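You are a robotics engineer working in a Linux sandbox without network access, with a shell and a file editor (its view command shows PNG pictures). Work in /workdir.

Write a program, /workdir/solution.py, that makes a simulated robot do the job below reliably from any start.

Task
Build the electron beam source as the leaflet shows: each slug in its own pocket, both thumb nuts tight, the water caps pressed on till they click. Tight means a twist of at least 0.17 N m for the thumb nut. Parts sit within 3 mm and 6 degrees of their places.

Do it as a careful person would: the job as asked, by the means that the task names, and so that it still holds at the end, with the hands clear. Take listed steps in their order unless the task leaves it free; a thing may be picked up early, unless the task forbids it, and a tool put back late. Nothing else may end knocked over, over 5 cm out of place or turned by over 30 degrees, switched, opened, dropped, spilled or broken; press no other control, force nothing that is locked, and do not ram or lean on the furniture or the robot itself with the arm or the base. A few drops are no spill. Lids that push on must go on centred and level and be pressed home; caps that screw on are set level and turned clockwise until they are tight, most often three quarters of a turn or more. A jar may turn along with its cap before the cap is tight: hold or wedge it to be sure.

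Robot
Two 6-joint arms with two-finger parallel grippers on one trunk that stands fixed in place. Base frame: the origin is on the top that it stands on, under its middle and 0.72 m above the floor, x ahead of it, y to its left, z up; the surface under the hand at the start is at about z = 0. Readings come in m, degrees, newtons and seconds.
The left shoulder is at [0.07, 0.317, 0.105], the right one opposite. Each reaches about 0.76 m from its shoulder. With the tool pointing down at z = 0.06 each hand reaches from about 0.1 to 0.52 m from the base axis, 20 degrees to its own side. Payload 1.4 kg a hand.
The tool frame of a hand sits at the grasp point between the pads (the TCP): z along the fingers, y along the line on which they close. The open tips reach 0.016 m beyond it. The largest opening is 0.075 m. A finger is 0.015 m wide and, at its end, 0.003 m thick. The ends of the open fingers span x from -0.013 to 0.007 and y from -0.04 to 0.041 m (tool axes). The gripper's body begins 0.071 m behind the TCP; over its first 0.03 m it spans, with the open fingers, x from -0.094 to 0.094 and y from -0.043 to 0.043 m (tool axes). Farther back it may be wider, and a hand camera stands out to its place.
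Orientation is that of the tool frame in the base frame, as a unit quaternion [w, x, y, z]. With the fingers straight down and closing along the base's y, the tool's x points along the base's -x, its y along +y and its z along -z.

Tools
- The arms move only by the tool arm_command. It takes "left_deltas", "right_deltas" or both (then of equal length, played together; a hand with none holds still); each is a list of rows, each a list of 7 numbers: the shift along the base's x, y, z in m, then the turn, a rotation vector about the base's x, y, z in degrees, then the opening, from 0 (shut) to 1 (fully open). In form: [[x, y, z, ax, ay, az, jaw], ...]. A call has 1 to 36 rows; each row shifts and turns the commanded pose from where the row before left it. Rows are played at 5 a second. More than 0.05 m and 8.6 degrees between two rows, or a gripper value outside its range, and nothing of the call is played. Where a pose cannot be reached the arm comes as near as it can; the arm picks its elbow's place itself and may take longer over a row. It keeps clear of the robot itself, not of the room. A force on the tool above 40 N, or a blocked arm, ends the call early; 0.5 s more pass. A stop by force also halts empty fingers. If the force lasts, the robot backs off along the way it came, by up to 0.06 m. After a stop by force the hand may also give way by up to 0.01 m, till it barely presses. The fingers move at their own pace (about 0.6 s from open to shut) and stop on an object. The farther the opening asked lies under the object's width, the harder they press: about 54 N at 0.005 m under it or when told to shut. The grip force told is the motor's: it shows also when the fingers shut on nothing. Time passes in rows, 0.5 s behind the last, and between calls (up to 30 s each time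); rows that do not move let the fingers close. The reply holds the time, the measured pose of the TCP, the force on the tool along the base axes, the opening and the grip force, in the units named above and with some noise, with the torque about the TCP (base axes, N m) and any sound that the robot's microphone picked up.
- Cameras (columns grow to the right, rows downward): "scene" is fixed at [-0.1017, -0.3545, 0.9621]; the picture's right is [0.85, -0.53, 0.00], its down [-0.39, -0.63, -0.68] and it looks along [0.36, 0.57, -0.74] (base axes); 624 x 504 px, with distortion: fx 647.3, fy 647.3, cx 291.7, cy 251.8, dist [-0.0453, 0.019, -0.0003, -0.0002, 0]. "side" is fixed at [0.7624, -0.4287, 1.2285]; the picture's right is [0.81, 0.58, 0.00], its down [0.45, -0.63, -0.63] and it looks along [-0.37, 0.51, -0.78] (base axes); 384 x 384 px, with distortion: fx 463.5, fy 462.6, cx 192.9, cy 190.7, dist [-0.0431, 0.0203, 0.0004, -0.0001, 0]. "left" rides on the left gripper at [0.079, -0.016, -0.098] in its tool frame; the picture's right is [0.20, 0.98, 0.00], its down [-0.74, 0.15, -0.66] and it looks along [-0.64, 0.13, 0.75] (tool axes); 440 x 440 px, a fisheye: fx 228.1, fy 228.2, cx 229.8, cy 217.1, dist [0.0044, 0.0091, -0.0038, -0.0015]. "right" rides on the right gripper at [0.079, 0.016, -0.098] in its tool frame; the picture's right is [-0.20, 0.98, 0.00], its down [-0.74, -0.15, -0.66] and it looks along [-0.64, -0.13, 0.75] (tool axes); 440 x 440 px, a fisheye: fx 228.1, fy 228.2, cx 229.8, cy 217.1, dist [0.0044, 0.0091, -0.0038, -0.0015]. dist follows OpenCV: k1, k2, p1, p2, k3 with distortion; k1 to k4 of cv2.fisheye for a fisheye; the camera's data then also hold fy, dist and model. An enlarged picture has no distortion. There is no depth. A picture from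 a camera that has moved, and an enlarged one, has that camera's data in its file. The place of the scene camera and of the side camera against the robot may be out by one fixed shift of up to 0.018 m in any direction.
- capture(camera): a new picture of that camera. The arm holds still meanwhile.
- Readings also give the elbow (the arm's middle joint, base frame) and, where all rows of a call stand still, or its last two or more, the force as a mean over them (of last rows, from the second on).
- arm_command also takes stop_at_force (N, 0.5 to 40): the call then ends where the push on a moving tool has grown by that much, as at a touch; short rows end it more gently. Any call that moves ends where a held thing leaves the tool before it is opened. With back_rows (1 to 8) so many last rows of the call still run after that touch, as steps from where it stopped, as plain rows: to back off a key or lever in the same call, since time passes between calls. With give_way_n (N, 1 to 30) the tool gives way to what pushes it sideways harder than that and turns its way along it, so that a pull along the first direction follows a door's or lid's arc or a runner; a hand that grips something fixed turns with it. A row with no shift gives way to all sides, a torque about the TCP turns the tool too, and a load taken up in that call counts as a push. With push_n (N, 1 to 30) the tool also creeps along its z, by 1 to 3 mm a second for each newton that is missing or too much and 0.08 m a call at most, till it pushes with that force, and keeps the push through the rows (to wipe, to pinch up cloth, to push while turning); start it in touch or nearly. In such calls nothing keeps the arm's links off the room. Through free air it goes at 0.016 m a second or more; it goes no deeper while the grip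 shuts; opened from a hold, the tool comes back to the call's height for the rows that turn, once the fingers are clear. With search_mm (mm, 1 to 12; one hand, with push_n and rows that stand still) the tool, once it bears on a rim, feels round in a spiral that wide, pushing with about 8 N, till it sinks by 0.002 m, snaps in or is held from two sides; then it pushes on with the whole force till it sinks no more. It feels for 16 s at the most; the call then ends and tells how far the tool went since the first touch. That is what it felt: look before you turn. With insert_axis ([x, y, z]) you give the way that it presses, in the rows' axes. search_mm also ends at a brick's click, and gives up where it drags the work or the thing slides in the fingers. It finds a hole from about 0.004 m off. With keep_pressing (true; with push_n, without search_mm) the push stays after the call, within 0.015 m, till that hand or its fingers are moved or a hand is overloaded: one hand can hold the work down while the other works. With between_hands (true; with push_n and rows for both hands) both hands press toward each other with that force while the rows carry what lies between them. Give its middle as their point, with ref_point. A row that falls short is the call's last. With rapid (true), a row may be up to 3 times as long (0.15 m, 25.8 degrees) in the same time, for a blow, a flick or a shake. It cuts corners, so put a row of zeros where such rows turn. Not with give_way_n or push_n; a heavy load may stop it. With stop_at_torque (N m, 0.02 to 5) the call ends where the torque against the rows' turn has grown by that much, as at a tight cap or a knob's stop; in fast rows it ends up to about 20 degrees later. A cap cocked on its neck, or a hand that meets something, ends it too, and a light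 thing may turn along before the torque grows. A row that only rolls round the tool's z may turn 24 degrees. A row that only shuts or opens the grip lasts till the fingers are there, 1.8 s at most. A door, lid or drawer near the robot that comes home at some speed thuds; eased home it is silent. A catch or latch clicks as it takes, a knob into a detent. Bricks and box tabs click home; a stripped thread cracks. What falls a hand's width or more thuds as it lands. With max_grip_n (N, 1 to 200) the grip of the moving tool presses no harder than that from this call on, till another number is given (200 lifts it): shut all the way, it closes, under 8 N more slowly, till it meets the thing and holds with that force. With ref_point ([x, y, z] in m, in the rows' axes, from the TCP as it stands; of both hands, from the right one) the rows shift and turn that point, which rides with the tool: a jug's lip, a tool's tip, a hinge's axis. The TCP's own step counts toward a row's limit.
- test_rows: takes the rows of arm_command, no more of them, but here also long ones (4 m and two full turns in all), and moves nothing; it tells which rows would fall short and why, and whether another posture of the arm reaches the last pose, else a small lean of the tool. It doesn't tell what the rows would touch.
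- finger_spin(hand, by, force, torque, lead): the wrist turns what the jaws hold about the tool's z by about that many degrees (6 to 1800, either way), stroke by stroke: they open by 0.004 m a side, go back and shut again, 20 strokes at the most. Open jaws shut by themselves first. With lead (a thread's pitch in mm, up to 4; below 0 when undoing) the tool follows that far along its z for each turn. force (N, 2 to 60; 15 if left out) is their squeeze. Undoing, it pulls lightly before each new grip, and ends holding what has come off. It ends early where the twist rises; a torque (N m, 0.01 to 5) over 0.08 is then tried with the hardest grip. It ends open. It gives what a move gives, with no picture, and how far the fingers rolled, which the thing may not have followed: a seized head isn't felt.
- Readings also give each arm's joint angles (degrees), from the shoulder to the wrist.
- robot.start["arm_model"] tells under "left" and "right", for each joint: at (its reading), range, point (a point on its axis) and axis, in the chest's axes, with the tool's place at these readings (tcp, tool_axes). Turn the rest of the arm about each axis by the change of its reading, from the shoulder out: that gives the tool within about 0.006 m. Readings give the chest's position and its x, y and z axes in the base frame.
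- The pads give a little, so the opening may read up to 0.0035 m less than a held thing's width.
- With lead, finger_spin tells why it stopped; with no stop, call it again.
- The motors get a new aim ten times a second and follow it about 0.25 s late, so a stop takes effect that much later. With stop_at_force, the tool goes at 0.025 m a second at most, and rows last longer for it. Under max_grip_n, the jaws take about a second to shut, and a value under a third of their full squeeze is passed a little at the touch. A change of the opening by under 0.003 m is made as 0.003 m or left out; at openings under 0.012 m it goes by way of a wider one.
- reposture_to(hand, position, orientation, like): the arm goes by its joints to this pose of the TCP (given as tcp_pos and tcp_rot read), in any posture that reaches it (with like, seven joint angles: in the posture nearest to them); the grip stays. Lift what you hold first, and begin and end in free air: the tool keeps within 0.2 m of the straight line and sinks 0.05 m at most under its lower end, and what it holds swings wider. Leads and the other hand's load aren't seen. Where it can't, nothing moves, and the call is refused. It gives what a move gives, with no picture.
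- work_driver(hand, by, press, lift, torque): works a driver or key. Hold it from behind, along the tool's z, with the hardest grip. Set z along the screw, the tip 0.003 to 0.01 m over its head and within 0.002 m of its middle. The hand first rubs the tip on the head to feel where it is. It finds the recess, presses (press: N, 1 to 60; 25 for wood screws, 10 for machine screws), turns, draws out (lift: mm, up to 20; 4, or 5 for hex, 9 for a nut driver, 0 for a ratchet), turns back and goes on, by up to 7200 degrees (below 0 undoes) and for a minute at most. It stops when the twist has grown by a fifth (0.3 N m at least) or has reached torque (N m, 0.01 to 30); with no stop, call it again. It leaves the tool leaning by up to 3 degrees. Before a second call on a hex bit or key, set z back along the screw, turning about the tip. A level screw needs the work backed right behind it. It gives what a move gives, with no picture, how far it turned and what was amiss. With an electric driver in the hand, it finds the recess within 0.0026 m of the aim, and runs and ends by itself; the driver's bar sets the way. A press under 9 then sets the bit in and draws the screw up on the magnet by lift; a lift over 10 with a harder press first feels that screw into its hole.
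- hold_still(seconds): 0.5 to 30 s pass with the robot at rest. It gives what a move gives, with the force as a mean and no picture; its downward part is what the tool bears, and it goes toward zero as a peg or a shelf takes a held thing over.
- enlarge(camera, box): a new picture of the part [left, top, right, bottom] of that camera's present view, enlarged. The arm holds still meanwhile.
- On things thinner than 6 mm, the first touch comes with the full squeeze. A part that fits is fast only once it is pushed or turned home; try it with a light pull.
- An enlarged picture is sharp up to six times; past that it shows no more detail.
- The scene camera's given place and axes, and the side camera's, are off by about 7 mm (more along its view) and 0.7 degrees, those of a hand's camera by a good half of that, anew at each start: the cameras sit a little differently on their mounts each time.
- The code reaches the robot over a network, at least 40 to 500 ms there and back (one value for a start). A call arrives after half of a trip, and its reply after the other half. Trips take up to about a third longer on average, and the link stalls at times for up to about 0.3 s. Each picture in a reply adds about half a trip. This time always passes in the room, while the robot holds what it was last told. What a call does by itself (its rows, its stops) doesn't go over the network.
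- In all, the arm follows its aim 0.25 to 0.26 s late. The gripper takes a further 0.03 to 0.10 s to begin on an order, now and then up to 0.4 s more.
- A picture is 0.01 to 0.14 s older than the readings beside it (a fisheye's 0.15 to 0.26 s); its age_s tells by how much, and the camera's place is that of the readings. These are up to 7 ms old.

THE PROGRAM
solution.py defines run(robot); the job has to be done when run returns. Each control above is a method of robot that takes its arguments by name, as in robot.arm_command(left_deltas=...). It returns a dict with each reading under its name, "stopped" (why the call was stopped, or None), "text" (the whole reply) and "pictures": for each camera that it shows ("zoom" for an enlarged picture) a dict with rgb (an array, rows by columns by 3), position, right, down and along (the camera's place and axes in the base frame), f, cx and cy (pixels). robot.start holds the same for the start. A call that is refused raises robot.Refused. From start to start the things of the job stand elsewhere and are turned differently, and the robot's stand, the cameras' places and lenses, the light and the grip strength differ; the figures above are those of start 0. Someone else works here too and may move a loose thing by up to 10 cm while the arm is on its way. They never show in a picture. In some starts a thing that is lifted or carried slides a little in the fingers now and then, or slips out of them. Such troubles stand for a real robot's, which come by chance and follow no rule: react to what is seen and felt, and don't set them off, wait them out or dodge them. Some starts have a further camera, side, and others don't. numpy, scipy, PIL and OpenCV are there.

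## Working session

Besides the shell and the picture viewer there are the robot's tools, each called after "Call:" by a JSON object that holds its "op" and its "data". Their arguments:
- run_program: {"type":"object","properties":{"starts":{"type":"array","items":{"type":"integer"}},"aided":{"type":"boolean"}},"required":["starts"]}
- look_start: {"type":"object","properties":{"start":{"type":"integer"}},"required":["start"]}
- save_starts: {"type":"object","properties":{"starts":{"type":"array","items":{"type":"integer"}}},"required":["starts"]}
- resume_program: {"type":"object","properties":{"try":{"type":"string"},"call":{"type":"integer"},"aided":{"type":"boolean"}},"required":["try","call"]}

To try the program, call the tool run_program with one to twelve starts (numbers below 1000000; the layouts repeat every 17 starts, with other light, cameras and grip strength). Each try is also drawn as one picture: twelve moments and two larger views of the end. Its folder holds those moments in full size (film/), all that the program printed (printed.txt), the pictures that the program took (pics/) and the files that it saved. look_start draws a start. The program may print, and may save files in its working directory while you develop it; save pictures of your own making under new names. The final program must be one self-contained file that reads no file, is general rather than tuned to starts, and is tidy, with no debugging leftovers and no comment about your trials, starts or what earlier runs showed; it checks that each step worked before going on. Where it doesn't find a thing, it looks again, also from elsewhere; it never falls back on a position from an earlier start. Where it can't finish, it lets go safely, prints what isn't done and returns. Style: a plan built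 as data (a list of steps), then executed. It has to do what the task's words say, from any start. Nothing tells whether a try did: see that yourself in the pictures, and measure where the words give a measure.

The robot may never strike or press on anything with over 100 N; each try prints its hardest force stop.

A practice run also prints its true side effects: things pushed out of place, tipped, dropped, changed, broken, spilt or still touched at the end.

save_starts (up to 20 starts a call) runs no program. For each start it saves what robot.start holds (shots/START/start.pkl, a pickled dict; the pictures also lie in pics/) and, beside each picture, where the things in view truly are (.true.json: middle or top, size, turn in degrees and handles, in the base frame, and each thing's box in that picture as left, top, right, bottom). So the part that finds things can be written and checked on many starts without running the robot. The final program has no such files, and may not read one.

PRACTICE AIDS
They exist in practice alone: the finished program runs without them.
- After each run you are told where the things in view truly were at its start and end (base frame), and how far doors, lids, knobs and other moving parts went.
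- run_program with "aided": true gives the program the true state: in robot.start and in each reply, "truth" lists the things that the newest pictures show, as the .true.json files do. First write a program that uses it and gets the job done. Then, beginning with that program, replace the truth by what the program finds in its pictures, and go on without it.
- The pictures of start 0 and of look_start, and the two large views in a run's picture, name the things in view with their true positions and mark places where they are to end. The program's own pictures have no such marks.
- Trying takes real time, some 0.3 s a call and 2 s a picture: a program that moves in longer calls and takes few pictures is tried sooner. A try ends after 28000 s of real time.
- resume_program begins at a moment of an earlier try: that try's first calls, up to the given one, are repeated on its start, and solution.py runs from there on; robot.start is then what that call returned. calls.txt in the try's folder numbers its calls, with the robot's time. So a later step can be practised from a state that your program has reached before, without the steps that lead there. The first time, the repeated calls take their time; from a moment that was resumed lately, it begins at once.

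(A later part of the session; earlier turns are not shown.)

```bash
cd /workdir; cat src/c_vision.py src/d_arm.py
```

```text
# ----------------------------------------------------------------------------------------- vision

Fit = namedtuple('Fit', 'pose cover score share')


class View:
    """An enlarged picture, the pose of its camera and the things that may stand in its way."""

    def __init__(self, picture, camera, screens=()):
        self.rgb, self.f = np.asarray(picture['rgb']), picture['f']
        self.centre = np.array([picture['cx'], picture['cy']]) - 0.4
        self.size = np.array(self.rgb.shape[1::-1])
        self.camera, self.screens = camera, list(screens)
        self.tones = 100 * np.sqrt(self.rgb.astype(np.float32) / 255 + 0.02)
        self.cache = {}

    @property
    def eye(self):
        return self.camera[:3, 3]

    def project(self, points):
        local = moved(inv(self.camera), points)
        return self.f * local[..., :2] / np.maximum(local[..., 2:], 1e-3) + self.centre

    def sees(self, points, but=None):
        pixels = self.project(points)
        seen = ((pixels > 2) & (pixels < self.size - 3)).all(1)
        for screen in self.screens:
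            if screen is not but and seen.any():
                seen[seen] = ~screen.hides(points[seen], self.eye)
        return seen

    def field(self, blur, soft):
        """Squared gradients, at twice their angle, in units of the picture's grain (soft: under 1)."""
        level = int(round(2 * np.log2(max(blur, 0.8) / 0.8)))
        if (level, soft) not in self.cache:
            if soft:
                field = self.field(blur, False)
                field = field / (1 + norm(field, axis=2, keepdims=True))
            else:
                sigma = 0.8 * 2 ** (level / 2)
                smooth = cv2.GaussianBlur(self.tones, (0, 0), sigma)
                gx, gy = (cv2.Sobel(smooth, -1, i, 1 - i, scale=sigma / 6.4) for i in (1, 0))
                field = np.dstack([(gx * gx - gy * gy).sum(2), (2 * gx * gy).sum(2)])
                field /= np.clip(6 * np.percentile(norm(field[::3, ::3], axis=2), 35), 0.3, 2.5) * sigma ** 0.5
            self.cache[level, soft] = field
        return self.cache[level, soft]

    def across(self, pixels, normals, blur, soft=False):
        """How strongly edges with these normals show at these pixels."""
        flat = pixels.reshape(len(pixels), -1, 2).astype(np.float32)
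        found = np.vstack([cv2.remap(self.field(blur, soft), flat[i:i + 30000], None, cv2.INTER_LINEAR)
                           for i in range(0, len(flat), 30000)]).reshape(pixels.shape)
        nx, ny = normals[..., 0], normals[..., 1]
        return found[..., 0] * (nx * nx - ny * ny) + found[..., 1] * 2 * nx * ny

    def sweep(self, edges, spots, tolerance):
        """How well the edges show when they are shifted to each of the spots."""
        turn = self.camera[:3, :3].astype(np.float32)
        spots, ways = (spots - self.eye).astype(np.float32) @ turn, edges[:, 3:6].astype(np.float32) @ turn
        x, y, z = (spots[:, k, None] + edges[:, :3].astype(np.float32) @ turn[:, k] for k in range(3))
        z = np.maximum(z, 1)
        x, y = x / z, y / z
        nx, ny = ways[:, 1] - y * ways[:, 2], x * ways[:, 2] - ways[:, 0]
        pixels = np.stack([x, y], -1) * np.float32(self.f) + self.centre.astype(np.float32)
        blur = tolerance * self.f / np.median(norm(spots[::17], axis=1))
        return (self.across(pixels, np.stack([nx, ny], -1), blur, True) / (nx * nx + ny * ny + 1e-6)).mean(1)

    def normals(self, points, directions):
        along = unit(self.project(points + 0.2 * directions) - self.project(points))
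        return along[..., ::-1] * [1, -1]

    def trace(self, pose, edges):
        """Pixels and normals of edge points, and how the pixels move with a twist of the pose."""
        points = moved(pose, edges[:, :3])
        pixels = self.project(points)
        rates = np.stack([(self.project(points + 0.01 * pose[:3, k]) - pixels) / 0.01 for k in range(3)], -1)
        rates = np.concatenate([rates, np.radians(np.cross(edges[:, None, :3], rates))], -1)
        return pixels, self.normals(points, edges[:, 3:6] @ pose[:3, :3].T), rates

    def edges_of(self, shape, pose, but=None):
        """The edges in sight, and their share of those that face the camera."""
        edges = shape.edges(moved(inv(pose), [self.eye])[0])
        seen = self.sees(moved(pose, edges[:, :3] + 3 * edges[:, 6:]), but)
        return edges[seen], seen.sum() / max(len(seen), 1)

    def peaks(self, pixels, normals, width):
        """Offsets and strengths of the edges met along each normal."""
        stride = max(0.75, width / 3)
        offsets = stride * np.arange(-9, 10)
        profile = np.sqrt(self.across(pixels[:, None] + offsets[:, None] * normals[:, None],
                                      normals[:, None], 0.8 * stride).clip(0))
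        a, b, c = profile[:, :-2], profile[:, 1:-1], profile[:, 2:]
        strength = (b >= a) * (b > c) * (b > 0.7) * b * b / (1.5 + b * b)
        return offsets[1:-1] + stride * np.clip(0.5 * (a - c) / np.minimum(a - 2 * b + c, -1e-6), -1, 1), strength

    def colour(self, points):
        """Hue (degrees), saturation and brightness at the points."""
        pixels = self.project(points).round().clip(0, self.size - 1).astype(int)
        middling = np.median(self.rgb[pixels[:, 1], pixels[:, 0]], axis=0).astype(np.float32) / 255
        return cv2.cvtColor(middling[None, None], cv2.COLOR_RGB2HSV)[0, 0]

    def busy(self, points):
        """Whether there are edges within about 10 mm of the points."""
        scale, pixels = self.f / np.median(norm(points - self.eye, axis=1)), self.project(points).astype(int)
        edges = cv2.blur(norm(self.field(1.2 * scale, True), axis=2), (int(20 * scale),) * 2)
        return edges[pixels[:, 1], pixels[:, 0]] > 0.12


def best_cells(scores, places, apart, count):
    """Indices of the highest scores, no two of them closer together than apart."""
    scores, chosen = scores.copy(), []
    while len(chosen) < count and len(scores) and scores.max() > -np.inf:
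        chosen.append(int(scores.argmax()))
        scores[norm(places - places[chosen[-1]], axis=1) < apart] = -np.inf
    return chosen


def refine(shape, start, prior, view, pose, width, but):
    """Draws the shape's edges onto those of the picture, from width pixels off down to under one.

    Blur makes things look a little larger or smaller than they are, so the size is fitted too.
    """
    scale = view.f / norm(Thing(shape, pose).middle - view.eye)
    weight, state = np.zeros((7, 7)), np.zeros(7)
    weight[:6, :6], weight[6, 6] = inv(prior), (shape.high[:2].max() / (0.03 + 0.25 / scale)) ** 2
    widths = np.geomspace(max(width, 1.5), 0.7, 4 + int(2 * np.log2(max(width, 1))))
    for k, width in enumerate(widths):
        if k in (0, len(widths) - 2):
            edges, share = view.edges_of(shape, pose, but)
            if len(edges) < 12:
                return Fit(start, prior, 0.0, 0.0)
        pixels, normals, rates = view.trace(pose, edges)
        rates = np.einsum('ni,nij->nj', normals, rates)
        rates = np.c_[rates, (rates[:, :3] * (edges[:, :3] - shape.middle)).sum(1)]
        offsets, strength = view.peaks(pixels, normals, width)
        slack = np.hypot(width, 0.12 * view.f / norm(moved(pose, edges[:, :3]) - view.eye, axis=1))[:, None]
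        trust = min(1.0, 60 / len(rates)) / (0.5 * slack[:, 0]) ** 2
        before, state[:6] = np.r_[untwist(inv(start) @ pose), 0], 0
        for _ in range(3):
            misses = (offsets - (rates @ state)[:, None]) / slack
            belief = strength * np.exp(-0.5 * misses ** 2)
            belief /= belief.sum(1, keepdims=True) + 0.15
            information = weight + rates.T @ (rates * (trust * belief.sum(1))[:, None])
            state = np.linalg.solve(information, rates.T @ (trust * (belief * offsets).sum(1)) - weight @ before)
        pose = pose @ twist(state)
    score = (strength * np.exp(-0.25 * misses ** 2)).max(1).mean()
    return Fit(pose, inv(information)[:6, :6], float(score), float(share))


def fit(shape, start, prior, view, but=None, tries=2):
    """The pose near start at which the shape fits the view best; prior is the twist's covariance."""
    edges, _ = view.edges_of(shape, start, but)
    if len(edges) < 8:
        return Fit(start, prior, 0.0, 0.0)
    pixels, normals, rates = view.trace(start, edges[::1 + len(edges) // 300])
    drift = rates.mean(0)
    cover = drift @ prior @ drift.T + np.eye(2)
    reach = 3 * np.sqrt(np.linalg.eigvalsh(cover).max())
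    gain = prior @ drift.T @ inv(cover)
    warp = np.sqrt(np.einsum('nij,jk,nik->n', rates, prior - gain @ drift @ prior, rates).mean())
    stride = max(1.0, reach / 16, warp / 3)
    shifts = grid(*[np.arange(-np.ceil(reach / stride), np.ceil(reach / stride) + 1) * stride] * 2)
    odds = np.einsum('ni,ij,nj->n', shifts, inv(cover), shifts)
    shifts, odds = shifts[odds < 12], odds[odds < 12]
    scores = view.across(shifts[:, None] + pixels, normals, 0.8 * stride, soft=True).mean(1) - 0.003 * odds
    fits = [refine(shape, start, prior, view, start @ twist(gain @ shifts[k]), max(1.5 * stride, warp), but)
            for k in best_cells(scores, shifts, 3 * stride, tries)]
    misfit = [untwist(inv(start) @ found.pose) for found in fits]
    return fits[int(np.argmax([f.score - 0.002 * v @ inv(prior) @ v for f, v in zip(fits, misfit)]))]


def turned_edges(shape, pose, eye, count):
    """Some of the edges that the eye sees, from the point on the bench under the pose."""
    edges = shape.edges(moved(inv(pose), [eye])[0])
    edges = edges[np.linspace(0, len(edges) - 1, min(count, len(edges))).astype(int)]
    return np.c_[moved(pose, edges[:, :3]) - pose[:3, 3] * [1, 1, 0], edges[:, 3:6] @ pose[:3, :3].T]


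def best_poses(view, shape, rest, turns, spots, tolerance, count, points=50):
    """Scores and poses at which the shape, resting so and turned by any of the turns, may show."""
    poses = rot('z', turns) @ rest
    middle = shift(*spots[:, :2].mean(0))
    scores = np.array([view.sweep(turned_edges(shape, middle @ pose, view.eye, points), spots, tolerance) for pose in poses])
    poses[:, :2, 3] = 0
    return [(scores[:, k].max(), shift(*spots[k]) @ poses[scores[:, k].argmax()])
            for k in best_cells(scores.max(0), spots, 15, count)]


# ------------------------------------------------------------------------------------------- arms

FLOOR = 38.0    # the arms travel as if the bench were this much higher, in case a part has been moved
LIFT = 55.0


def links(joints):
    """Frames of the upper arm, forearm, wrist and tool, from the arm's foot."""
    q = np.moveaxis(np.asarray(joints, float), -1, 0)
    upper = rot('z', q[0]) @ shift(20, 0, 105) @ rot('y', q[1])
    fore = upper @ shift(z=264) @ rot('y', q[2])
    wrist = fore @ shift(-60, 0, 245) @ rot('y', q[3] - 180)
    return upper, fore, wrist, wrist @ shift(z=-74) @ rot('x', q[4]) @ rot('z', q[5]) @ DOWN @ shift(44, 0, 166.3)


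def solve(tool):
    """Joint angles for tool poses given from the arm's foot; nan where there are none."""
    hub = tool @ shift(-44, 0, -166.3) @ DOWN
    x, y, z = np.moveaxis(hub[..., :3, 3], -1, 0)
    swing = np.arctan2(y, x)
    turn = rot('z', -np.degrees(swing)) @ hub
    pitch = np.arctan2(turn[..., 0, 2], turn[..., 2, 2])
    out, up = np.hypot(x, y) - 20 + 74 * np.sin(pitch), z - 105 + 74 * np.cos(pitch)
    fore = np.hypot(60, 245)
    cosine = (out ** 2 + up ** 2 - 264 ** 2 - fore ** 2) / (2 * 264 * fore)
    bend = np.arccos(np.where(np.abs(cosine) < 1, cosine, np.nan))
    shoulder = np.arctan2(out, up) - np.arctan2(fore * np.sin(bend), 264 + fore * cosine)
    elbow = bend + np.arctan2(60, 245)
    return np.degrees(np.stack([swing, shoulder, elbow, pitch + np.pi - shoulder - elbow,
                                -np.arcsin(turn[..., 1, 2].clip(-1, 1)),
                                np.arctan2(turn[..., 1, 0], turn[..., 1, 1])], -1))


def leeway(joints):
    """Degrees to the nearest joint limit."""
    return np.nan_to_num(np.minimum(joints - LIMITS[0], LIMITS[1] - joints).min(-1), nan=-1.0)


def camera_reading(picture):
    return frame(picture['right'], picture['down'], picture['along'], 1000 * np.array(picture['position']))


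class Camera:
    """Takes enlarged pictures of chosen places."""

    def __init__(self, robot, name):
        self.robot, self.name = robot, name
        picture = robot.start['pictures'][name]
        self.f, self.centre = picture['f'], np.array([picture['cx'], picture['cy']])
        self.size = np.array(np.shape(picture['rgb'])[1::-1])
        self.fisheye = picture.get('model') == 'fisheye'
        self.reading = camera_reading(picture)

    def pixels(self, pose, points):
        local = moved(inv(pose), points)
        off = norm(local[..., :2], axis=-1, keepdims=True) + 1e-9
        angle = np.arctan2(off, local[..., 2:])
        return self.centre + self.f * local[..., :2] / off * (angle if self.fisheye else np.tan(angle.clip(0, 1.4)))

    def box(self, pose, points, margin, widest=1000):
        pixels = self.pixels(pose, points).clip(0, self.size)
        middle, half = (pixels.min(0) + pixels.max(0)) / 2, np.ptp(pixels, axis=0) / 2 + margin
        half = np.clip((half / self.size).max() * self.size, self.size / 12, np.minimum(widest, self.size / 2))
        middle = middle.clip(half, self.size - half)
        return np.r_[middle - half, middle + half]

    def enlarge(self, box):
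        return self.robot.enlarge(camera=self.name, box=[int(v) for v in box])['pictures']['zoom']


class Arm:
    """One arm with its hand camera. It learns how its true pose differs from its readings."""

    OFFSETS, PLAY, FOOT, TOOL, SAG = slice(0, 6), slice(6, 12), slice(12, 15), slice(15, 21), slice(21, 24)
    PLAY_SIZE = np.array([0.08, 0.08, 0.1, 0.15, 0.15, 0.2])

    def __init__(self, cell, side):
        self.cell, self.robot, self.side = cell, cell.robot, side
        self.root = shift(60, 300 if side == 'left' else -300)
        self.camera = Camera(self.robot, side)
        self.tiles = [np.r_[self.camera.centre + corner, self.camera.centre + corner + 180] for corner in ([-160, -157], [-20, -157])]
        self.errors = np.zeros(24)
        self.cover = spread(1.2, 0.7, 0.8, 2.5, 1.2, 2, *self.PLAY_SIZE, 16, 16, 6,
                            1, 1, 1, 0.3, 0.3, 0.3, 0.3, 0.4, 0.3)
        self.joints, self.load, self.held, self.parking = None, None, None, None
        self.note(self.robot.start)
        self.aim, self.jaw = self.reading, self.width
        self.stated_mount = self.mount = inv(self.reading) @ self.camera.reading

    # What is known of the arm

    def note(self, reply):
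        w, x, y, z = reply[self.side + '_tcp_rot']
        reading = shift(*1000 * np.array(reply[self.side + '_tcp_pos']))
        reading[:3, :3] = Rotation.from_quat([x, y, z, w]).as_matrix()
        self.width, self.reply = 1000 * reply[self.side + '_width'], reply
        self.note_pose(reading)

    def note_pose(self, reading):
< truncated lines 289-297 >
...ding(self, joints, errors):
        """True minus read joint angles."""
        fore = np.radians(joints[..., 1] + joints[..., 2])
        levers = np.stack([np.sin(np.radians(joints[..., 1])), np.sin(fore) - 1,
                           np.sin(fore + np.radians(joints[..., 3]))], -1)
        out = np.zeros_like(joints) + errors[self.OFFSETS] + errors[self.PLAY]
        out[..., 1:4] += errors[self.SAG] * np.cumsum(levers[..., ::-1], -1)[..., ::-1]
        return out

    def foot(self, errors=None):
        return shift(*(self.errors if errors is None else errors)[self.FOOT]) @ self.cell.stand @ self.root

    def frames(self, joints, errors=None):
        errors = self.errors if errors is None else errors
        *frames, tool = (self.foot(errors) @ link for link in links(joints + self.bending(joints, errors)))
        return *frames, tool @ twist(errors[self.TOOL])

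    def joints_for(self, tool):
        true = solve(inv(self.foot()) @ tool @ inv(twist(self.errors[self.TOOL])))
        return true - self.bending(true, self.errors)

    @property
    def tool(self):
        return self.frames(self.joints)[3]

    @property
    def lens(self):
        return self.tool @ self.mount

    def balls(self, joints, width=None):
        """Middles and radii of balls round the links, then round the hand."""
        frames = self.frames(joints)
        hand = hand_balls(self.side, round(self.width if width is None else width))
        middles = [moved(frames[k], LINK_BALLS[LINK_BALLS[:, 0] == k, 1:4]) for k in range(3)]
        return np.concatenate(middles + [moved(frames[3], hand[:, :3])], -2), np.r_[LINK_BALLS[:, 4], hand[:, 3]]

    def body(self, joints=None):
        middles, radii = self.balls(self.joints if joints is None else joints)
        return Balls(middles[radii > 2.9], np.maximum(radii[radii > 2.9], 8))

    def clearance(self, joints, things, width=None, load=None, floor=0.0, swell=1.0, cap=25.0):
        """Least gap, for each set of joint angles, between the things and the arm with a load's points."""
        middles, radii = self.balls(joints, width)
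        upper, count = middles[:, :4], len(LINK_BALLS)
        hand, large = middles[:, count:][:, radii[count:] > 10], radii[count:][radii[count:] > 10]
        own = (norm(hand[:, :, None] - upper[:, None], axis=-1) - swell * large[:, None] - radii[:4]).min((1, 2))
        radii = np.minimum(swell * radii, radii + 25 * (swell - 1))
        if load is not None:
            middles = np.concatenate([middles, moved(self.frames(joints)[3], load)], 1)
            radii = np.r_[radii, np.ones(len(load))]
        pedestal = Thing(PEDESTAL, self.foot())
        gaps = np.minimum(middles[..., 2] - radii - floor, cap).ravel()
        points, sizes = middles.reshape(-1, 3), np.tile(radii, len(middles))
        for thing in [pedestal] + things:
            near = np.tile(np.arange(len(radii)) >= (3 if thing is pedestal else 0), len(middles))
            if isinstance(thing, Thing):
                near &= points[:, 2] - sizes < thing.corners[:, 2].max() + cap
            gaps[near] = np.minimum(gaps[near], thing.gaps(points[near], sizes[near], cap))
        return np.minimum(gaps.reshape(len(middles), -1).min(1), own)

    # Seeing

    def view(self, box):
        picture = self.camera.enlarge(box)
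        self.note_pose(camera_reading(picture) @ inv(self.stated_mount))
        hand = Thing(hand_shape(self.side, round(self.width)), self.tool)
        if self.load:
            self.load.pose = self.tool @ self.held
        return View(picture, self.lens, [hand, self.cell.other(self).body()] + self.cell.screens())

    def look_at(self, points, margin=12):
        return self.view(self.camera.box(self.lens, points, margin, 115))

    def find_mount(self):
        """Finds how the camera sits on the hand, from the fingers in its picture."""
        outline = Shape(*hand_shape(self.side, round(self.width, 1)).pieces[2::3])
        tips = grid([-30, 10], [-55, 55], [-25, 25])
        view = View(self.camera.enlarge(self.camera.box(self.stated_mount, tips, 0)), self.stated_mount)
        found = fit(outline, shift(), spread(4, 4, 4, 0.35, 0.35, 0.35), view, tries=4)
        if found.score > 0.7:
            self.mount = inv(found.pose) @ self.stated_mount
        return found.score > 0.7

    def sight(self, view, thing, loose, least):
        """Fits a thing to a view, and corrects by it what is known of the arm's errors.

        loose is the covariance of the thing's own pose. The fit is given as the arm then has it.
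        """
        def apparent(errors):
            return untwist(inv(thing.pose) @ view.camera @ inv(self.frames(self.joints, errors)[3] @ self.mount) @ thing.pose)

        rates = np.transpose([(apparent(self.errors + 0.01 * e) - apparent(self.errors)) / 0.01 for e in np.eye(24)])
        for doubt in (0.1, 6.0):
            cover = self.cover.copy()
            cover[self.PLAY, self.PLAY] += np.diag(doubt * self.PLAY_SIZE ** 2)
            own = rates @ cover @ rates.T
            found = fit(thing.shape, thing.pose, own + loose, view, thing)
            if found.score > least:
                share = own @ inv(own + loose) @ untwist(inv(thing.pose) @ found.pose)
                for _ in range(3):
                    self.errors = self.errors + cover @ rates.T @ inv(own) @ (share - apparent(self.errors))
                gain = cover @ rates.T @ inv(own + loose)
                self.cover = cover - gain @ (own + loose - found.cover) @ gain.T
                break
        correction, view.camera = self.lens @ inv(view.camera), self.lens
        return found._replace(pose=correction @ found.pose)

    def look_at_plate(self):
        """Sights the part of the plate that the camera sees best."""
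        pixels = self.camera.pixels(self.lens, PLATE_MARKS)
        open_view = (norm(pixels - self.camera.centre, axis=1) < 215) & (pixels[:, 1] < self.camera.centre[1] + 90)
        if open_view.sum() < 4:
            return False
        return self.sight(self.look_at(PLATE_MARKS[open_view], 8), self.cell.plate, np.zeros((6, 6)), 0.48).score > 0.48

    def stations(self, count=2500):
        """Joint angles, spread at random, that hold the hand clear over the bench."""
        swing, out, up, pitch, roll, spin = np.random.default_rng(count).uniform(
            [-115, 140, 90, -55, -25, -100], [115, 500, 280, 12, 25, 100], (count, 6)).T
        joints = solve(rot('z', swing) @ shift(out, 0, up) @ rot('y', pitch) @ rot('x', roll) @ rot('z', spin) @ DOWN)
        return joints[leeway(joints) > 4]

    def in_view(self, joints, points):
        """Which points lie in that part of the picture which the fingers leave open."""
        pixels = self.camera.pixels(self.frames(joints)[3] @ self.mount, points) - self.camera.centre
        return (np.abs(pixels - [0, -65]) < [135, 90]).all(-1)

    def doubt(self, joints):
        """How much a sighting from each set of joint angles would tell."""
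        back = inv(self.frames(joints)[3])
        rates = np.stack([untwist(back @ self.frames(joints, self.errors + 0.01 * e)[3]) / 0.01 for e in np.eye(24)], -1)
        return np.linalg.slogdet(rates @ self.cover @ rates.transpose(0, 2, 1) + spread(0.7, 0.7, 0.7, 0.2, 0.2, 0.2))[1]

    # Moving

    def visit(self, stations, merits, room=22.0, but=None):
        """Goes to the best of the stations that it can get to, and tells which that is."""
        order = np.argsort(-merits)[:400]
        things = self.cell.obstacles(self, but)
        for some in np.array_split(order, 1 + len(order) // 40):
            for k in some[self.clearance(stations[some], things, None, self.load_points(), FLOOR) > room][:2]:
                corners = self.find_way(stations[k])
                if corners is not None:
                    self.follow(corners)
                    return k
        raise Trouble(f'the {self.side} arm has nowhere to go')

    def send(self, readings, rest=1, **options):
        """Plays rows that lead the commanded pose through the given read poses."""
        jaw = float(np.clip(self.jaw / STROKE, 0, 1))
        steps = [step_between(a, b) for a, b in zip([self.aim] + readings, readings)] + [np.zeros(6)] * rest
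        rows = [[*map(float, step[:3] / 1000), *map(float, step[3:]), jaw] for step in steps]
        for first in range(0, len(rows), 36):
            try:
                self.note(self.robot.arm_command(**{self.side + '_deltas': rows[first:first + 36]}, **options))
            except self.robot.Refused as refusal:
                raise Trouble(f'a move was refused: {refusal}') from None
            if self.reply['stopped']:
                self.aim = self.reading
                return False
        self.aim = readings[-1] if readings else self.aim
        return True

    def slide(self, step, pace=12.0, rest=1, **options):
        """Moves the commanded pose straight by a step in the robot's axes, at pace mm a row."""
        count = int(np.ceil(max(norm(step[:3]) / pace, norm(step[3:]) / 5, 1)))
        return self.send([stepped(self.aim, step * k / count) for k in range(1, count + 1)], rest, **options)

    def rise(self, height, pace=8.0):
        return self.slide(np.r_[0, 0, height, 0, 0, 0], pace)

    def reading_for(self, tool):
        joints = self.joints_for(tool)
        if np.min(leeway(joints)) < -1:
            raise Trouble('the hand cannot reach there')
        return self.root @ links(joints)[3]

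    def step_to(self, tool):
        """The step in the robot's axes from the present reading to a true pose of the tool."""
        return step_between(self.reading, self.reading_for(tool))

    def trace(self, tools, **options):
        """Leads the tool through true poses, one to a row, as high over them as it is commanded now."""
        lead = shift(z=np.clip(self.aim[2, 3] - self.reading[2, 3], -2, 10))
        return self.send(list(lead @ self.reading_for(tools)), **options)

    def reach(self, tool, pace=12.0, **options):
        return self.slide(self.step_to(tool), pace, **options)

    def settle(self, tool, within=0.35):
        """Creeps to a pose in free air, making up for the lag of the soft joints."""
        for _ in range(6):
            step = self.step_to(tool)
            miss = step_between(self.tool @ shift(z=25), tool @ shift(z=25))
            if norm(miss[:2]) < within and abs(miss[2]) < 3 * within and norm(miss[3:]) < 1.5 * within:
                return
            self.insist(self.slide(0.9 * step, 8.0))
            if norm(step_between(self.aim, self.reading)[:3]) > 14:
                raise Trouble(f'the {self.side} hand is held up by something')

    def insist(self, arrived):
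        if not arrived:
            raise Trouble(f'the {self.side} arm was stopped: {self.reply["stopped"]}')

    def holds(self, part):
        return -5 < self.width - part.kind.width < 3

    def mind(self, part):
        if not self.holds(part):
            raise Trouble(f'the fingers are {self.width:.0f} mm apart, so they do not hold the {part.name}')

    def set_jaw(self, width, **options):
        self.jaw = min(width, STROKE)
        self.send([], 2, **options)

    def load_points(self):
        return None if self.load is None else moved(self.held, self.load.points)

    def travel(self, goal):
        """Goes to the goal's joint angles by a way that is clear of everything."""
        for margin in (14.0, 6.0) if leeway(goal) > -1 else ():
            corners = self.find_way(goal, margin)
            if corners is not None:
                return self.follow(corners)
        raise Trouble(f'the {self.side} arm finds no clear way')

    def follow(self, corners):
        readings = []
        for a, b in zip(corners, corners[1:]):
            tools = self.root @ links(np.linspace(a, b, 9))[3]
            steps = np.array([step_between(p, q) for p, q in zip(tools, tools[1:])])
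            count = int(8 * max(norm(steps[:, :3], axis=1).max() / 34, norm(steps[:, 3:], axis=1).max() / 7.2)) + 1
            shares = np.r_[0.4, np.arange(count + 1) + 1.0, count + 1.4] / (count + 1.4)
            shares[1:-1] -= 0.2 / (count + 1.4)
            readings += list(self.root @ links(a + shares[:, None] * (b - a))[3])
        self.insist(self.send(readings, 2))

    def find_way(self, goal, margin=14.0):
        """Corners in joint space from here to the goal: a lazily checked road map."""
        things = self.cell.obstacles(self)
        width, load = max(self.width, self.jaw), self.load_points()
        ends = np.array([self.joints, goal])
        end_gaps, end_points = self.clearance(ends, things, width, load, FLOOR), self.frames(ends)[3][:, :3, 3]

        def free(a, b):
            joints = np.linspace(a, b, int(np.abs((b - a) * [1, 1, 1, 0.7, 0.6, 0.4]).max() / 1.3) + 3)
            away = norm(self.frames(joints)[3][:, None, :3, 3] - end_points, axis=-1)
            needed = (end_gaps - 1.5 + margin / 90 * away).min(1).clip(None, margin)
            return (self.clearance(joints, things, width, load, FLOOR, cap=16) >= needed).all()

        if free(*ends):
            return ends
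        random, nodes, known = np.random.default_rng(0), ends, {(0, 1): False}
        for _ in range(4):
            base = ends[0] + random.uniform(-0.3, 1.3, (90, 1)).clip(0, 1) * (ends[1] - ends[0])
            fresh = base + random.uniform(0, 1, (90, 1)) ** 2 * (([0, -5, 85, 70, 0, 0] - base) * [0, 1, 1, 1, 1, 0]
                                                                + random.normal(0, 1, (90, 6)) * [20, 12, 15, 15, 15, 50])
            lifts = self.joints_for(np.array([shift(z=z) @ tool for tool in self.frames(ends)[3] for z in (25, 60)]))
            fresh = np.vstack([fresh, lifts + random.normal(0, 0.5, lifts.shape)])
            fresh = fresh[~np.isnan(fresh).any(1)].clip(*LIMITS)
            nodes = np.vstack([nodes, fresh[self.clearance(fresh, things, width, load, FLOOR) > margin]])
            lengths = norm((nodes[:, None] - nodes) * [1, 1, 1, 0.8, 0.8, 0.8], axis=-1) + 15
            for (i, j), good in known.items():
                lengths[i, j] = lengths[j, i] = lengths[i, j] if good else np.inf
            for _ in range(80):
                way = shortest_way(lengths)
                for i, j in zip(way, way[1:]):
                    key = min(i, j), max(i, j)
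                    if key not in known:
                        known[key] = free(nodes[i], nodes[j])
                    if not known[key]:
                        lengths[i, j] = lengths[j, i] = np.inf
                        break
                else:
                    if way:
                        return nodes[way]
                    break
        return None


def shortest_way(lengths):
    """Nodes from 0 to 1; empty if they are not joined."""
    _, before = dijkstra(lengths.T, indices=1, return_predecessors=True)
    way = [0]
    while before[way[-1]] >= 0:
        way.append(int(before[way[-1]]))
    return way if way[-1] == 1 else []
```

```bash
cd /workdir; sed -n 92,112p src/d_arm.py; cat src/e_cell.py src/f_route.py
```

```text
    def note(self, reply):
        w, x, y, z = reply[self.side + '_tcp_rot']
        reading = shift(*1000 * np.array(reply[self.side + '_tcp_pos']))
        reading[:3, :3] = Rotation.from_quat([x, y, z, w]).as_matrix()
        self.width, self.reply = 1000 * reply[self.side + '_width'], reply
        self.note_pose(reading)

    def note_pose(self, reading):
        joints = solve(inv(self.root) @ reading)
        if self.joints is not None:
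            kept = np.ones(24)
            kept[self.PLAY] = np.exp(-np.abs(joints - self.joints) / 8)
            self.errors, self.cover = self.errors * kept, self.cover * np.outer(kept, kept)
            self.cover[self.PLAY, self.PLAY] += np.diag(self.PLAY_SIZE ** 2 * (1 - kept[self.PLAY] ** 2))
        self.reading, self.joints = reading, joints

    def bending(self, joints, errors):
        """True minus read joint angles."""
        fore = np.radians(joints[..., 1] + joints[..., 2])
        levers = np.stack([np.sin(np.radians(joints[..., 1])), np.sin(fore) - 1,
                           np.sin(fore + np.radians(joints[..., 3]))], -1)
# ------------------------------------------------------------------------------------------- cell

class Post:
    """A camera that stands in the room."""

    def __init__(self, cell, camera, lens):
        self.cell, self.camera, self.lens, self.eye = cell, camera, lens, lens[:3, 3]
        self.tiles = [np.r_[corner, corner + 1] * np.tile(camera.size / 3, 2) for corner in grid(*[np.linspace(0, 2, 9)] * 2)]

    def screens(self):
        return [arm.body() for arm in self.cell.arms] + self.cell.screens()

    def view(self, box):
        return View(self.camera.enlarge(box), self.lens, self.screens())

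    def look_at(self, points, margin=5):
        return self.view(self.camera.box(self.lens, points, margin))

    def coverage(self, points):
        """Which of the points each tile would show."""
        pixels, tiles = self.camera.pixels(self.lens, points), np.array(self.tiles)[:, None]
        clear = ~np.any([screen.hides(points, self.eye) for screen in self.screens()], axis=0)
        clear &= 3 * self.camera.f / norm(points - self.eye, axis=1) > 1.0
        return clear & ((pixels > tiles[..., :2] + 12) & (pixels < tiles[..., 2:] - 12)).all(-1)


def find_plate(camera):
    """The plate's pose in the robot's frame as a camera has it, or None."""
    whole = View(camera.enlarge(np.r_[0, 0, camera.size]), camera.reading)
    spots = grid(np.arange(100, 650, 5), np.arange(-550, 550, 5), [0])
    for turns in ([0], [-12, -6, 6, 12]):
        for _, start in best_poses(whole, PLATE, shift(), turns, spots, 4, 5, 200):
            found = fit(PLATE, start, spread(8, 8, 10, 0.7, 0.7, 2), whole)
            if found.score > 0.45:
                close = View(camera.enlarge(camera.box(camera.reading, moved(found.pose, PLATE_MARKS), 8)), camera.reading)
                found = fit(PLATE, found.pose, spread(3, 3, 5, 0.7, 0.7, 1), close)
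                if found.score > 0.45:
                    return found.pose
    return None


def rests(kind, disturbed):
    """The poses in which a part may rest on the bench, each with the turn after which it repeats."""
    return [(shift(), kind.repeat)] + [(lying(kind), 180)] * (kind.shape is CAP)


def sightings(view, kinds, cells, disturbed):
    """Parts of these kinds that seem to rest in the cells, the likeliest first."""
    found = []
    for kind in kinds:
        size = norm(kind.shape.high[:2])
        pitch = 5.0 if size > 35 else 10 / 3
        spots = (cells[:, None] * [1, 1, 0] + grid(*[np.arange(pitch / 2 - 5, 5, pitch)] * 2, [0])).reshape(-1, 3)
        for rest, repeat in rests(kind, disturbed):
            turns = np.arange(0, repeat or 1, 7.5 if size > 35 else 20)
            starts = best_poses(view, kind.shape, rest, turns, spots, pitch / 2.5, 4, 50 + 50 * (size > 70))
            found += [examine(view, kind, start) for score, start in starts if score > 0.3]
    return sorted((pair for pair in found if pair[0] > 0.55), key=lambda pair: -pair[0])


def examine(view, kind, start):
    """How well a part of this kind fits near a resting pose, and that part."""
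    found = fit(kind.shape, start, spread_at(start, 3, 0.5, 0.5, 8), view)
    colour = colour_of(view, kind, found.pose)
    if found.share < 0.4 or (kind.colours and not colour):
        return 0.0, None
    pose = stepped(start, step_between(start, found.pose) * [1, 1, 0, 0, 0, 1])
    return found.score - 0.1 * (1 - found.share), Part(kind, pose, colour)


def colour_of(view, kind, pose, but=None):
    middle, edges = Thing(kind.shape, pose).middle, view.edges_of(kind.shape, pose, but)[0]
    points = middle + 0.7 * (moved(pose, edges[:, :3]) - middle)
    return colour_among(kind.colours, *view.colour(points)) if len(points) else None


class Cell:
    """The bench, what stands on it, and the arms and cameras round it."""

    def __init__(self, robot, kit):
        self.robot, self.kit, self.parts, self.posts, self.racks = robot, Counter(kit), [], [], []
        self.plate, self.leaflet, self.surveyed, self.stand = Thing(PLATE, shift()), LEAFLET_ZONE, False, None
        self.shunned = []    # side, pose of the tool and penalty, where something went wrong
        self.arms = [Arm(self, side) for side in ('left', 'right')]

    def other(self, arm):
        return self.arms[arm is self.arms[0]]

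    def screens(self):
        """What may hide something from a camera."""
        fixed = [self.plate, Thing(TRUNK, self.stand)] + [Thing(PEDESTAL, arm.foot()) for arm in self.arms]
        return fixed + [self.leaflet] * (self.leaflet is not LEAFLET_ZONE) + self.racks + self.parts

    def obstacles(self, arm, but=None, parked=False):
        other = self.other(arm)
        fixed = [self.plate, self.leaflet, Thing(TRUNK, self.stand), Thing(PEDESTAL, other.foot())] + self.racks
        loose = [part for part in self.parts if part not in (arm.load, but)] + [UNKNOWN_PARTS] * (not self.surveyed)
        return fixed + SURROUNDINGS + loose + [other.body(other.parking if parked else None)]

    # Getting to know the place

    def place_cameras(self):
        """Finds the plate, and by it where the robot and the room's cameras stand."""
        for name in ('scene', 'side'):
            if name in self.robot.start['pictures']:
                camera = Camera(self.robot, name)
                plate = find_plate(camera)
                if plate is not None:
                    self.posts.append(Post(self, camera, inv(plate) @ camera.reading))
                    if self.stand is None:
                        self.stand = inv(shift(*plate[:2, 3]) @ rot('z', heading(plate[:, 0])))
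        if self.stand is None:
            raise Trouble('the base plate is not in sight')

    def calibrate(self, arm):
        """Sights the plate from postures that tell the most about the arm's errors."""
        mounted = arm.find_mount()
        count, stations = int(arm.look_at_plate()), arm.stations(6000)
        distances = norm(arm.frames(stations)[3][:, :3, 3], axis=1)
        stations = stations[(arm.in_view(stations, PLATE_MARKS).mean(1) > 0.6) & (distances < distances.min() + 300)]
        for _ in range(14):
            if count >= 6 and mounted:
                return
            k = arm.visit(stations, arm.doubt(stations) - 0.01 * norm(stations - arm.joints, axis=1))
            stations = stations[norm(stations - stations[k], axis=1) > 15]
            mounted = mounted or arm.find_mount()
            count += arm.look_at_plate()
        raise Trouble(f'the {arm.side} hand camera does not make out the plate and the fingers')

    def find_leaflet(self, arm):
        """Until it is found, the arms keep off all places where it might stand."""
        marks = moved(shift(220), [on_leaflet(y, up) for y, up in grid(np.arange(-250, 251, 50), [0, 100, 200])])
        spots, stations = grid(np.arange(150, 420, 4), np.arange(-380, 380, 5), [0]), arm.stations()
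        for _ in range(2):
            if self.leaflet is LEAFLET_ZONE:
                k = arm.visit(stations, arm.in_view(stations, marks).mean(1) - 0.001 * norm(stations - arm.joints, axis=1))
                view = arm.look_at(marks[arm.in_view(stations[k], marks)], 20)
                start = best_poses(view, LEAFLET, shift(), np.arange(-24, 25, 3), spots, 3, 1, 150)[0][1]
                found = fit(LEAFLET, start, spread(6, 6, 2, 0.5, 0.5, 2), view)
                if found.score > 0.6 and found.share > 0.5:
                    self.leaflet = Thing(LEAFLET, shift(*found.pose[:2, 3]) @ rot('z', heading(found.pose[:, 0])))
                stations = stations[norm(stations - stations[k], axis=1) > 40]

    def park(self, arm):
        """Folds an arm away, toward its own side as far as there is room."""
        if arm.parking is None:
            swing, out = grid(np.arange(-20, 61, 10), [160, 200, 240]).T
            stations = solve(rot('z', swing if arm.side == 'left' else -swing) @ shift(out, 0, 150) @ rot('y', -5) @ DOWN)
            arm.parking = stations[arm.visit(stations, swing - out / 4)]
        elif np.abs(arm.parking - arm.joints).max() > 3:
            arm.travel(arm.parking)

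    def call(self, arm):
        """Makes room for an arm."""
        self.park(self.other(arm))
        return arm

    # Finding the parts

    def missing(self):
        return self.kit - Counter(part.name for part in self.parts)

    def detect(self, viewer, box, cells):
        """Adds the missing parts that show in a picture; tells which of the cells it showed."""
        view = viewer.view(box)
        shown = view.sees(cells) & (view.f / norm(cells - view.eye, axis=1) > 0.9)
        if shown.any():
            busy = cells[shown][view.busy(cells[shown])]
            kinds = [kind for kind in KINDS.values() if any(name.endswith(kind.name) for name in self.missing())]
            kinds = [RACK_OF_POLES if kind.shape is POLE and not self.racks else kind for kind in kinds]
            for _, part in sightings(view, kinds, busy, self.surveyed) if len(busy) else []:
                if part.name in self.missing() and self.has_room(part):
                    score, part = examine(viewer.look_at(part.corners), part.kind, part.pose)
                    if score > 0.64 and part.name in self.missing():
                        self.add(part)
        pixels = view.project(cells)
        return shown & ((pixels > 25) & (pixels < view.size - 25)).all(1)

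    def has_room(self, part):
        core = part.middle + 0.6 * (moved(part.pose, part.points) - part.middle)
        return all(thing.gaps(core, np.zeros(len(core)), 5).min() > 0 for thing in self.screens())

    def add(self, part):
        if part.kind is RACK_OF_POLES:
            self.racks.append(Thing(RACK, part.pose))
            self.parts += [Part(KINDS[part.name], part.pose @ slot, None) for slot in RACK_SLOTS]
        else:
            self.parts.append(part)

    def search(self, names, near=None, first=None):
        """Looks over the bench till none of the named parts is missing, beginning near a point."""
        cells = grid(np.arange(*BENCH[0], 10), np.arange(*BENCH[1], 10), [8])
        cells = cells[(PLATE.distance(cells) > 3) & (self.leaflet.gaps(cells, np.zeros(len(cells)), 9) > 3)]
        odds = np.ones(len(cells)) if near is None else 1 + 100 * (norm(cells[:, :2] - near[:2], axis=1) < 125)
        for box in first.tiles if first else []:
            if set(names) & set(self.missing()):
                odds = np.where(self.detect(first, box, cells), 0.05 * odds, odds)
        for turn in range(40):
            if not set(names) & set(self.missing()):
                return True
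            options = [(shown @ odds, post, box, shown) for post in self.posts for shown, box in zip(post.coverage(cells), post.tiles)]
            merit, post, box, shown = max(options, key=lambda option: option[0], default=(0, None, None, None))
            if merit > 0.04 * odds.sum():
                odds = np.where(self.detect(post, box, cells) | shown, 0.05 * odds, odds)
            else:
                arm, meant = self.go_and_see(cells, odds)
                shown = np.any([self.detect(arm, box, cells) for box in arm.tiles], axis=0)
                odds = odds * np.where(shown, 0.05, np.where(meant, 0.4, 1))
        return not set(names) & set(self.missing())

    def go_and_see(self, cells, odds):
        """Takes a hand camera to where it sees the most of what is still open."""
        def seen(arm, joints, points):
            eyes = (arm.frames(joints)[3] @ arm.mount)[..., None, :3, 3]
            return arm.in_view(joints, points) & (norm(points - eyes, axis=-1) < 450)

        options = []
        for arm in self.arms:
            stations = arm.stations(900)
            stations = stations[arm.clearance(stations, self.obstacles(arm, parked=True), floor=FLOOR) > 22]
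            merits = seen(arm, stations, cells[::7]) @ odds[::7] * (1 - 0.001 * norm(stations - arm.joints, axis=1))
            options.append((merits.max(), arm, stations, merits))
        _, arm, stations, merits = max(options, key=lambda option: option[0])
        return arm, seen(arm, stations[self.call(arm).visit(stations, merits)], cells)

    def go_close(self, part, merit=lambda eyes: 0.0):
        """Takes a hand camera to where it has a clear, close view of a part."""
        options = []
        for arm in self.arms:
            stations = arm.stations(6000)
            stations = stations[arm.in_view(stations, [part.middle])[:, 0] & (norm(stations - arm.joints, axis=1) > 25)]
            eyes = (arm.frames(stations)[3] @ arm.mount)[:, :3, 3]
            merits = merit(eyes) - norm(eyes - part.middle, axis=1) - 0.1 * norm(stations - arm.joints, axis=1)
            best = np.argsort(-merits)[:60]
            best = best[arm.clearance(stations[best], self.obstacles(arm, parked=True), floor=FLOOR) > 22] if len(best) else best
            for k in best:
                merits[k] -= 300 * any(screen.hides(part.middle[None], eyes[k])[0] for screen in self.screens() if screen is not part)
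            options += [(merits[best].max(), arm, stations[best], merits[best])] if len(best) else []
        if not options:
            raise Trouble(f'no hand can get a view of the {part.name}')
        _, arm, stations, merits = max(options, key=lambda option: option[0])
        self.call(arm).visit(stations, merits)
        return arm

    def confirm(self, arm, part):
        """Looks whether a part is still there and notes where exactly; if not, it is looked for."""
        view = arm.look_at(part.corners, 14)
        found = arm.sight(view, part, spread_at(part.pose, 4, 0.25, 0.3, 6), 0.6)
        if found.score > 0.55 and found.share > 0.3 and (not part.colour or colour_of(view, part.kind, found.pose, part) == part.colour):
            part.pose = found.pose
            return
        self.parts.remove(part)
        self.search([part.name], part.middle, arm)
        raise Trouble(f'the {part.name} was not where it had been')

    def tell_ends(self, part):
        """Finds which end of a lying cap is open, by looking into one of them."""
        arm = self.go_close(part, lambda eyes: -1000 * (np.abs(unit(eyes - part.middle) @ part.pose[:3, 2]) < 0.5))
        self.confirm(arm, part)
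        view, height = arm.look_at(part.corners), part.shape.high[2]
        flipped = part.pose @ shift(z=height) @ rot('y', 180)
        facing, averted = (part.pose, flipped) if (view.eye - part.middle) @ part.pose[:3, 2] < 0 else (flipped, part.pose)
        hole, rim = (view.colour(moved(facing, ring(0, 0, 0, radius)))[2] for radius in (2.5, 6.8))
        part.pose, part.ends_known = facing if hole < 0.75 * rim else averted, True




# ----------------------------------------------------------------------------------------- routes

Leg = namedtuple('Leg', 'cost part arm hold start end final')
LEAN = 14.0    # a part that was lying may be stood up leaning by this much


@lru_cache(maxsize=None)
def holds(kind):
    """Poses of the tool in the frame of a part that it holds."""
    poses = []
    for spin, pitch in grid(kind.spins, [0, 10, -10, 20, -20, 30, -30]):
        height = kind.tips + 5 * np.cos(np.radians(pitch)) + 6 * abs(np.sin(np.radians(pitch)))
        poses.append(shift(kind.grip_x, 0, height) @ rot('z', spin) @ rot('y', pitch) @ DOWN @ shift(z=-11))
    for pitch in np.outer([1, -1], [52, 58, 68, 79, 90, 102, 115]).ravel() if kind.rolls else ():
        poses.append(shift(z=kind.shape.middle[2] + 1) @ rot('y', pitch) @ DOWN @ shift(z=-12.8))
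    return np.array(poses)


def twins(kind, pose):
    """The poses in which a part looks the same as in this one."""
    return pose @ rot('z', np.arange(0, 360, kind.repeat or 15))


def rate(arm, part, poses, grips, lift, taking, steepest):
    """For each grip: the cost of taking or leaving a part at the best of the poses, and that pose."""
    tools = poses[:, None] @ grips
    low, high = arm.joints_for(tools), arm.joints_for(shift(z=lift) @ tools)
    room, slant = np.minimum(leeway(low), leeway(high)), np.degrees(np.arccos(-tools[..., 2, 2].clip(-1, 1)))
    lean = np.degrees(np.arccos(poses[:, 2, 2].clip(-1, 1)))[:, None]
    costs = np.where((room > 2.5) & (slant < steepest) & (np.abs(tools[..., 2, 1]) < 0.25),
                     0.15 * slant + (10 - room).clip(0) + np.abs(low[..., 4:]).sum(-1) / 60 + (lean - lean.min())
                     + 50 * np.abs(tools[..., 2, 1]) + (low[..., 2] - 130).clip(0) / 2, np.inf)
    for side, tool, penalty in arm.cell.shunned:
        miss = tools - tool
        costs += penalty * (side == arm.side) * ((norm(miss[..., :3, 3], axis=-1) < 12) & (norm(miss[..., :3, :3], axis=(-1, -2)) < 0.5))
    things = arm.cell.obstacles(arm, part, parked=True)
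    for joints, wider, swell, least, penalty in (
            (low, 6, 1.1, 0.3, np.inf), (high, 6, 1.0, 4.0, np.inf), (low, 18 if taking else 8, 1.5, -0.4, 8.0)):
        left = np.isfinite(costs)
        if left.any():
            gaps = arm.clearance(joints[left], things, part.kind.width + wider, swell=swell, cap=6)
            costs[left] += np.where(gaps > least, 0, penalty)
    return costs.min(0), poses[costs.argmin(0)]


def berths(cell, part):
    """Poses in which a part can be left on free bench, within easy reach of either arm or of both."""
    spots = grid(np.arange(BENCH[0][0] + 40, BENCH[0][1], 15), np.arange(BENCH[1][0] + 30, BENCH[1][1] - 30, 15), [6])
    radii, things = np.full(len(spots), norm(part.shape.high[:2])), cell.obstacles(cell.arms[0], part)[:-1]
    room = np.min([thing.gaps(spots, radii, 60) for thing in things + [Thing(PEDESTAL, cell.arms[0].foot())]], axis=0)
    local = [moved(inv(arm.foot()), spots) for arm in cell.arms]
    strain = [np.abs(norm(points[:, :2], axis=1) - 320) + (60 - points[:, 0]).clip(0) for points in local]
    chosen = {k for effort in (*strain, np.maximum(*strain))
              for k in best_cells(np.where(room > 15, room - 0.4 * effort, -np.inf), spots, 90, 3)}
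    ways = [rot('z', turn) for turn in range(0, part.kind.repeat or 1, 30)]
    if tilt(part.pose) > 30 and part.kind.rolls:
        ways += [rot('z', turn) @ lying(part.kind) for turn in range(0, 360, 45)]
    return [shift(*spots[k, :2]) @ way for k in sorted(chosen) for way in ways]


def landings(part, berth):
    """The poses in which the part may be let go so that it comes to rest at the berth."""
    poses = twins(part.kind, berth)
    if tilt(part.pose) < 30 or tilt(berth) > 45:
        return poses
    raised = shift(z=part.shape.high[0] * np.sin(np.radians(LEAN)))
    return np.vstack([poses] + [poses @ raised @ rot('y', lean) for lean in (LEAN, -LEAN)])


def first_leg(cell, part, step, relay):
    """The first leg of the best route to the step's seat: straight there, or by way of berths.

    A part that is in a hand already sets out in the grip that it has.
    """
    stops = berths(cell, part) if relay else []
    holder = next((arm for arm in cell.arms if arm.load is part), None)
    grips = np.vstack([[inv(holder.held)], holds(part.kind)]) if holder else holds(part.kind)
    takes, gives = np.full((2, 2, len(stops) + 2, len(grips)), np.inf)
    starts, ends = np.zeros((2, *takes.shape, 4, 4))
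    for a, arm in enumerate(cell.arms):
        if not holder:
            takes[a, 0], starts[a, 0] = rate(arm, part, twins(part.kind, part.pose), grips, LIFT, True, 50)
        takes[a, 0, 0] = 0 if arm is holder else takes[a, 0, 0]
        gives[a, 1], ends[a, 1] = rate(arm, part, twins(part.kind, step.seat), grips, step.lift, False, step.slant)
        for k, berth in enumerate(stops, 2):
            takes[a, k], starts[a, k] = rate(arm, part, twins(part.kind, berth), grips, LIFT, True, 41)
            gives[a, k], ends[a, k] = rate(arm, part, landings(part, berth), grips, LIFT, False, 41)
    legs = (takes[:, :, None] + gives[:, None] + 15).transpose(1, 2, 0, 3)
    way = shortest_way(legs.min((2, 3)))
    if not way:
        return None
    a, h = np.unravel_index(legs[0, way[1]].argmin(), legs.shape[2:])
    return Leg(sum(legs[i, j].min() for i, j in zip(way, way[1:])), part, cell.arms[a], grips[h],
               starts[a, 0, h], ends[a, way[1], h], way[1] == 1)


def choose_leg(cell, parts, step):
    for relay in (False, True):
        legs = [leg for leg in (first_leg(cell, part, step, relay) for part in parts) if leg]
        if legs and (relay or min(leg.cost for leg in legs) < 48):
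            return min(legs, key=lambda leg: leg.cost)
    raise Trouble(f'no way is found to bring the {step.part} to its place')
```

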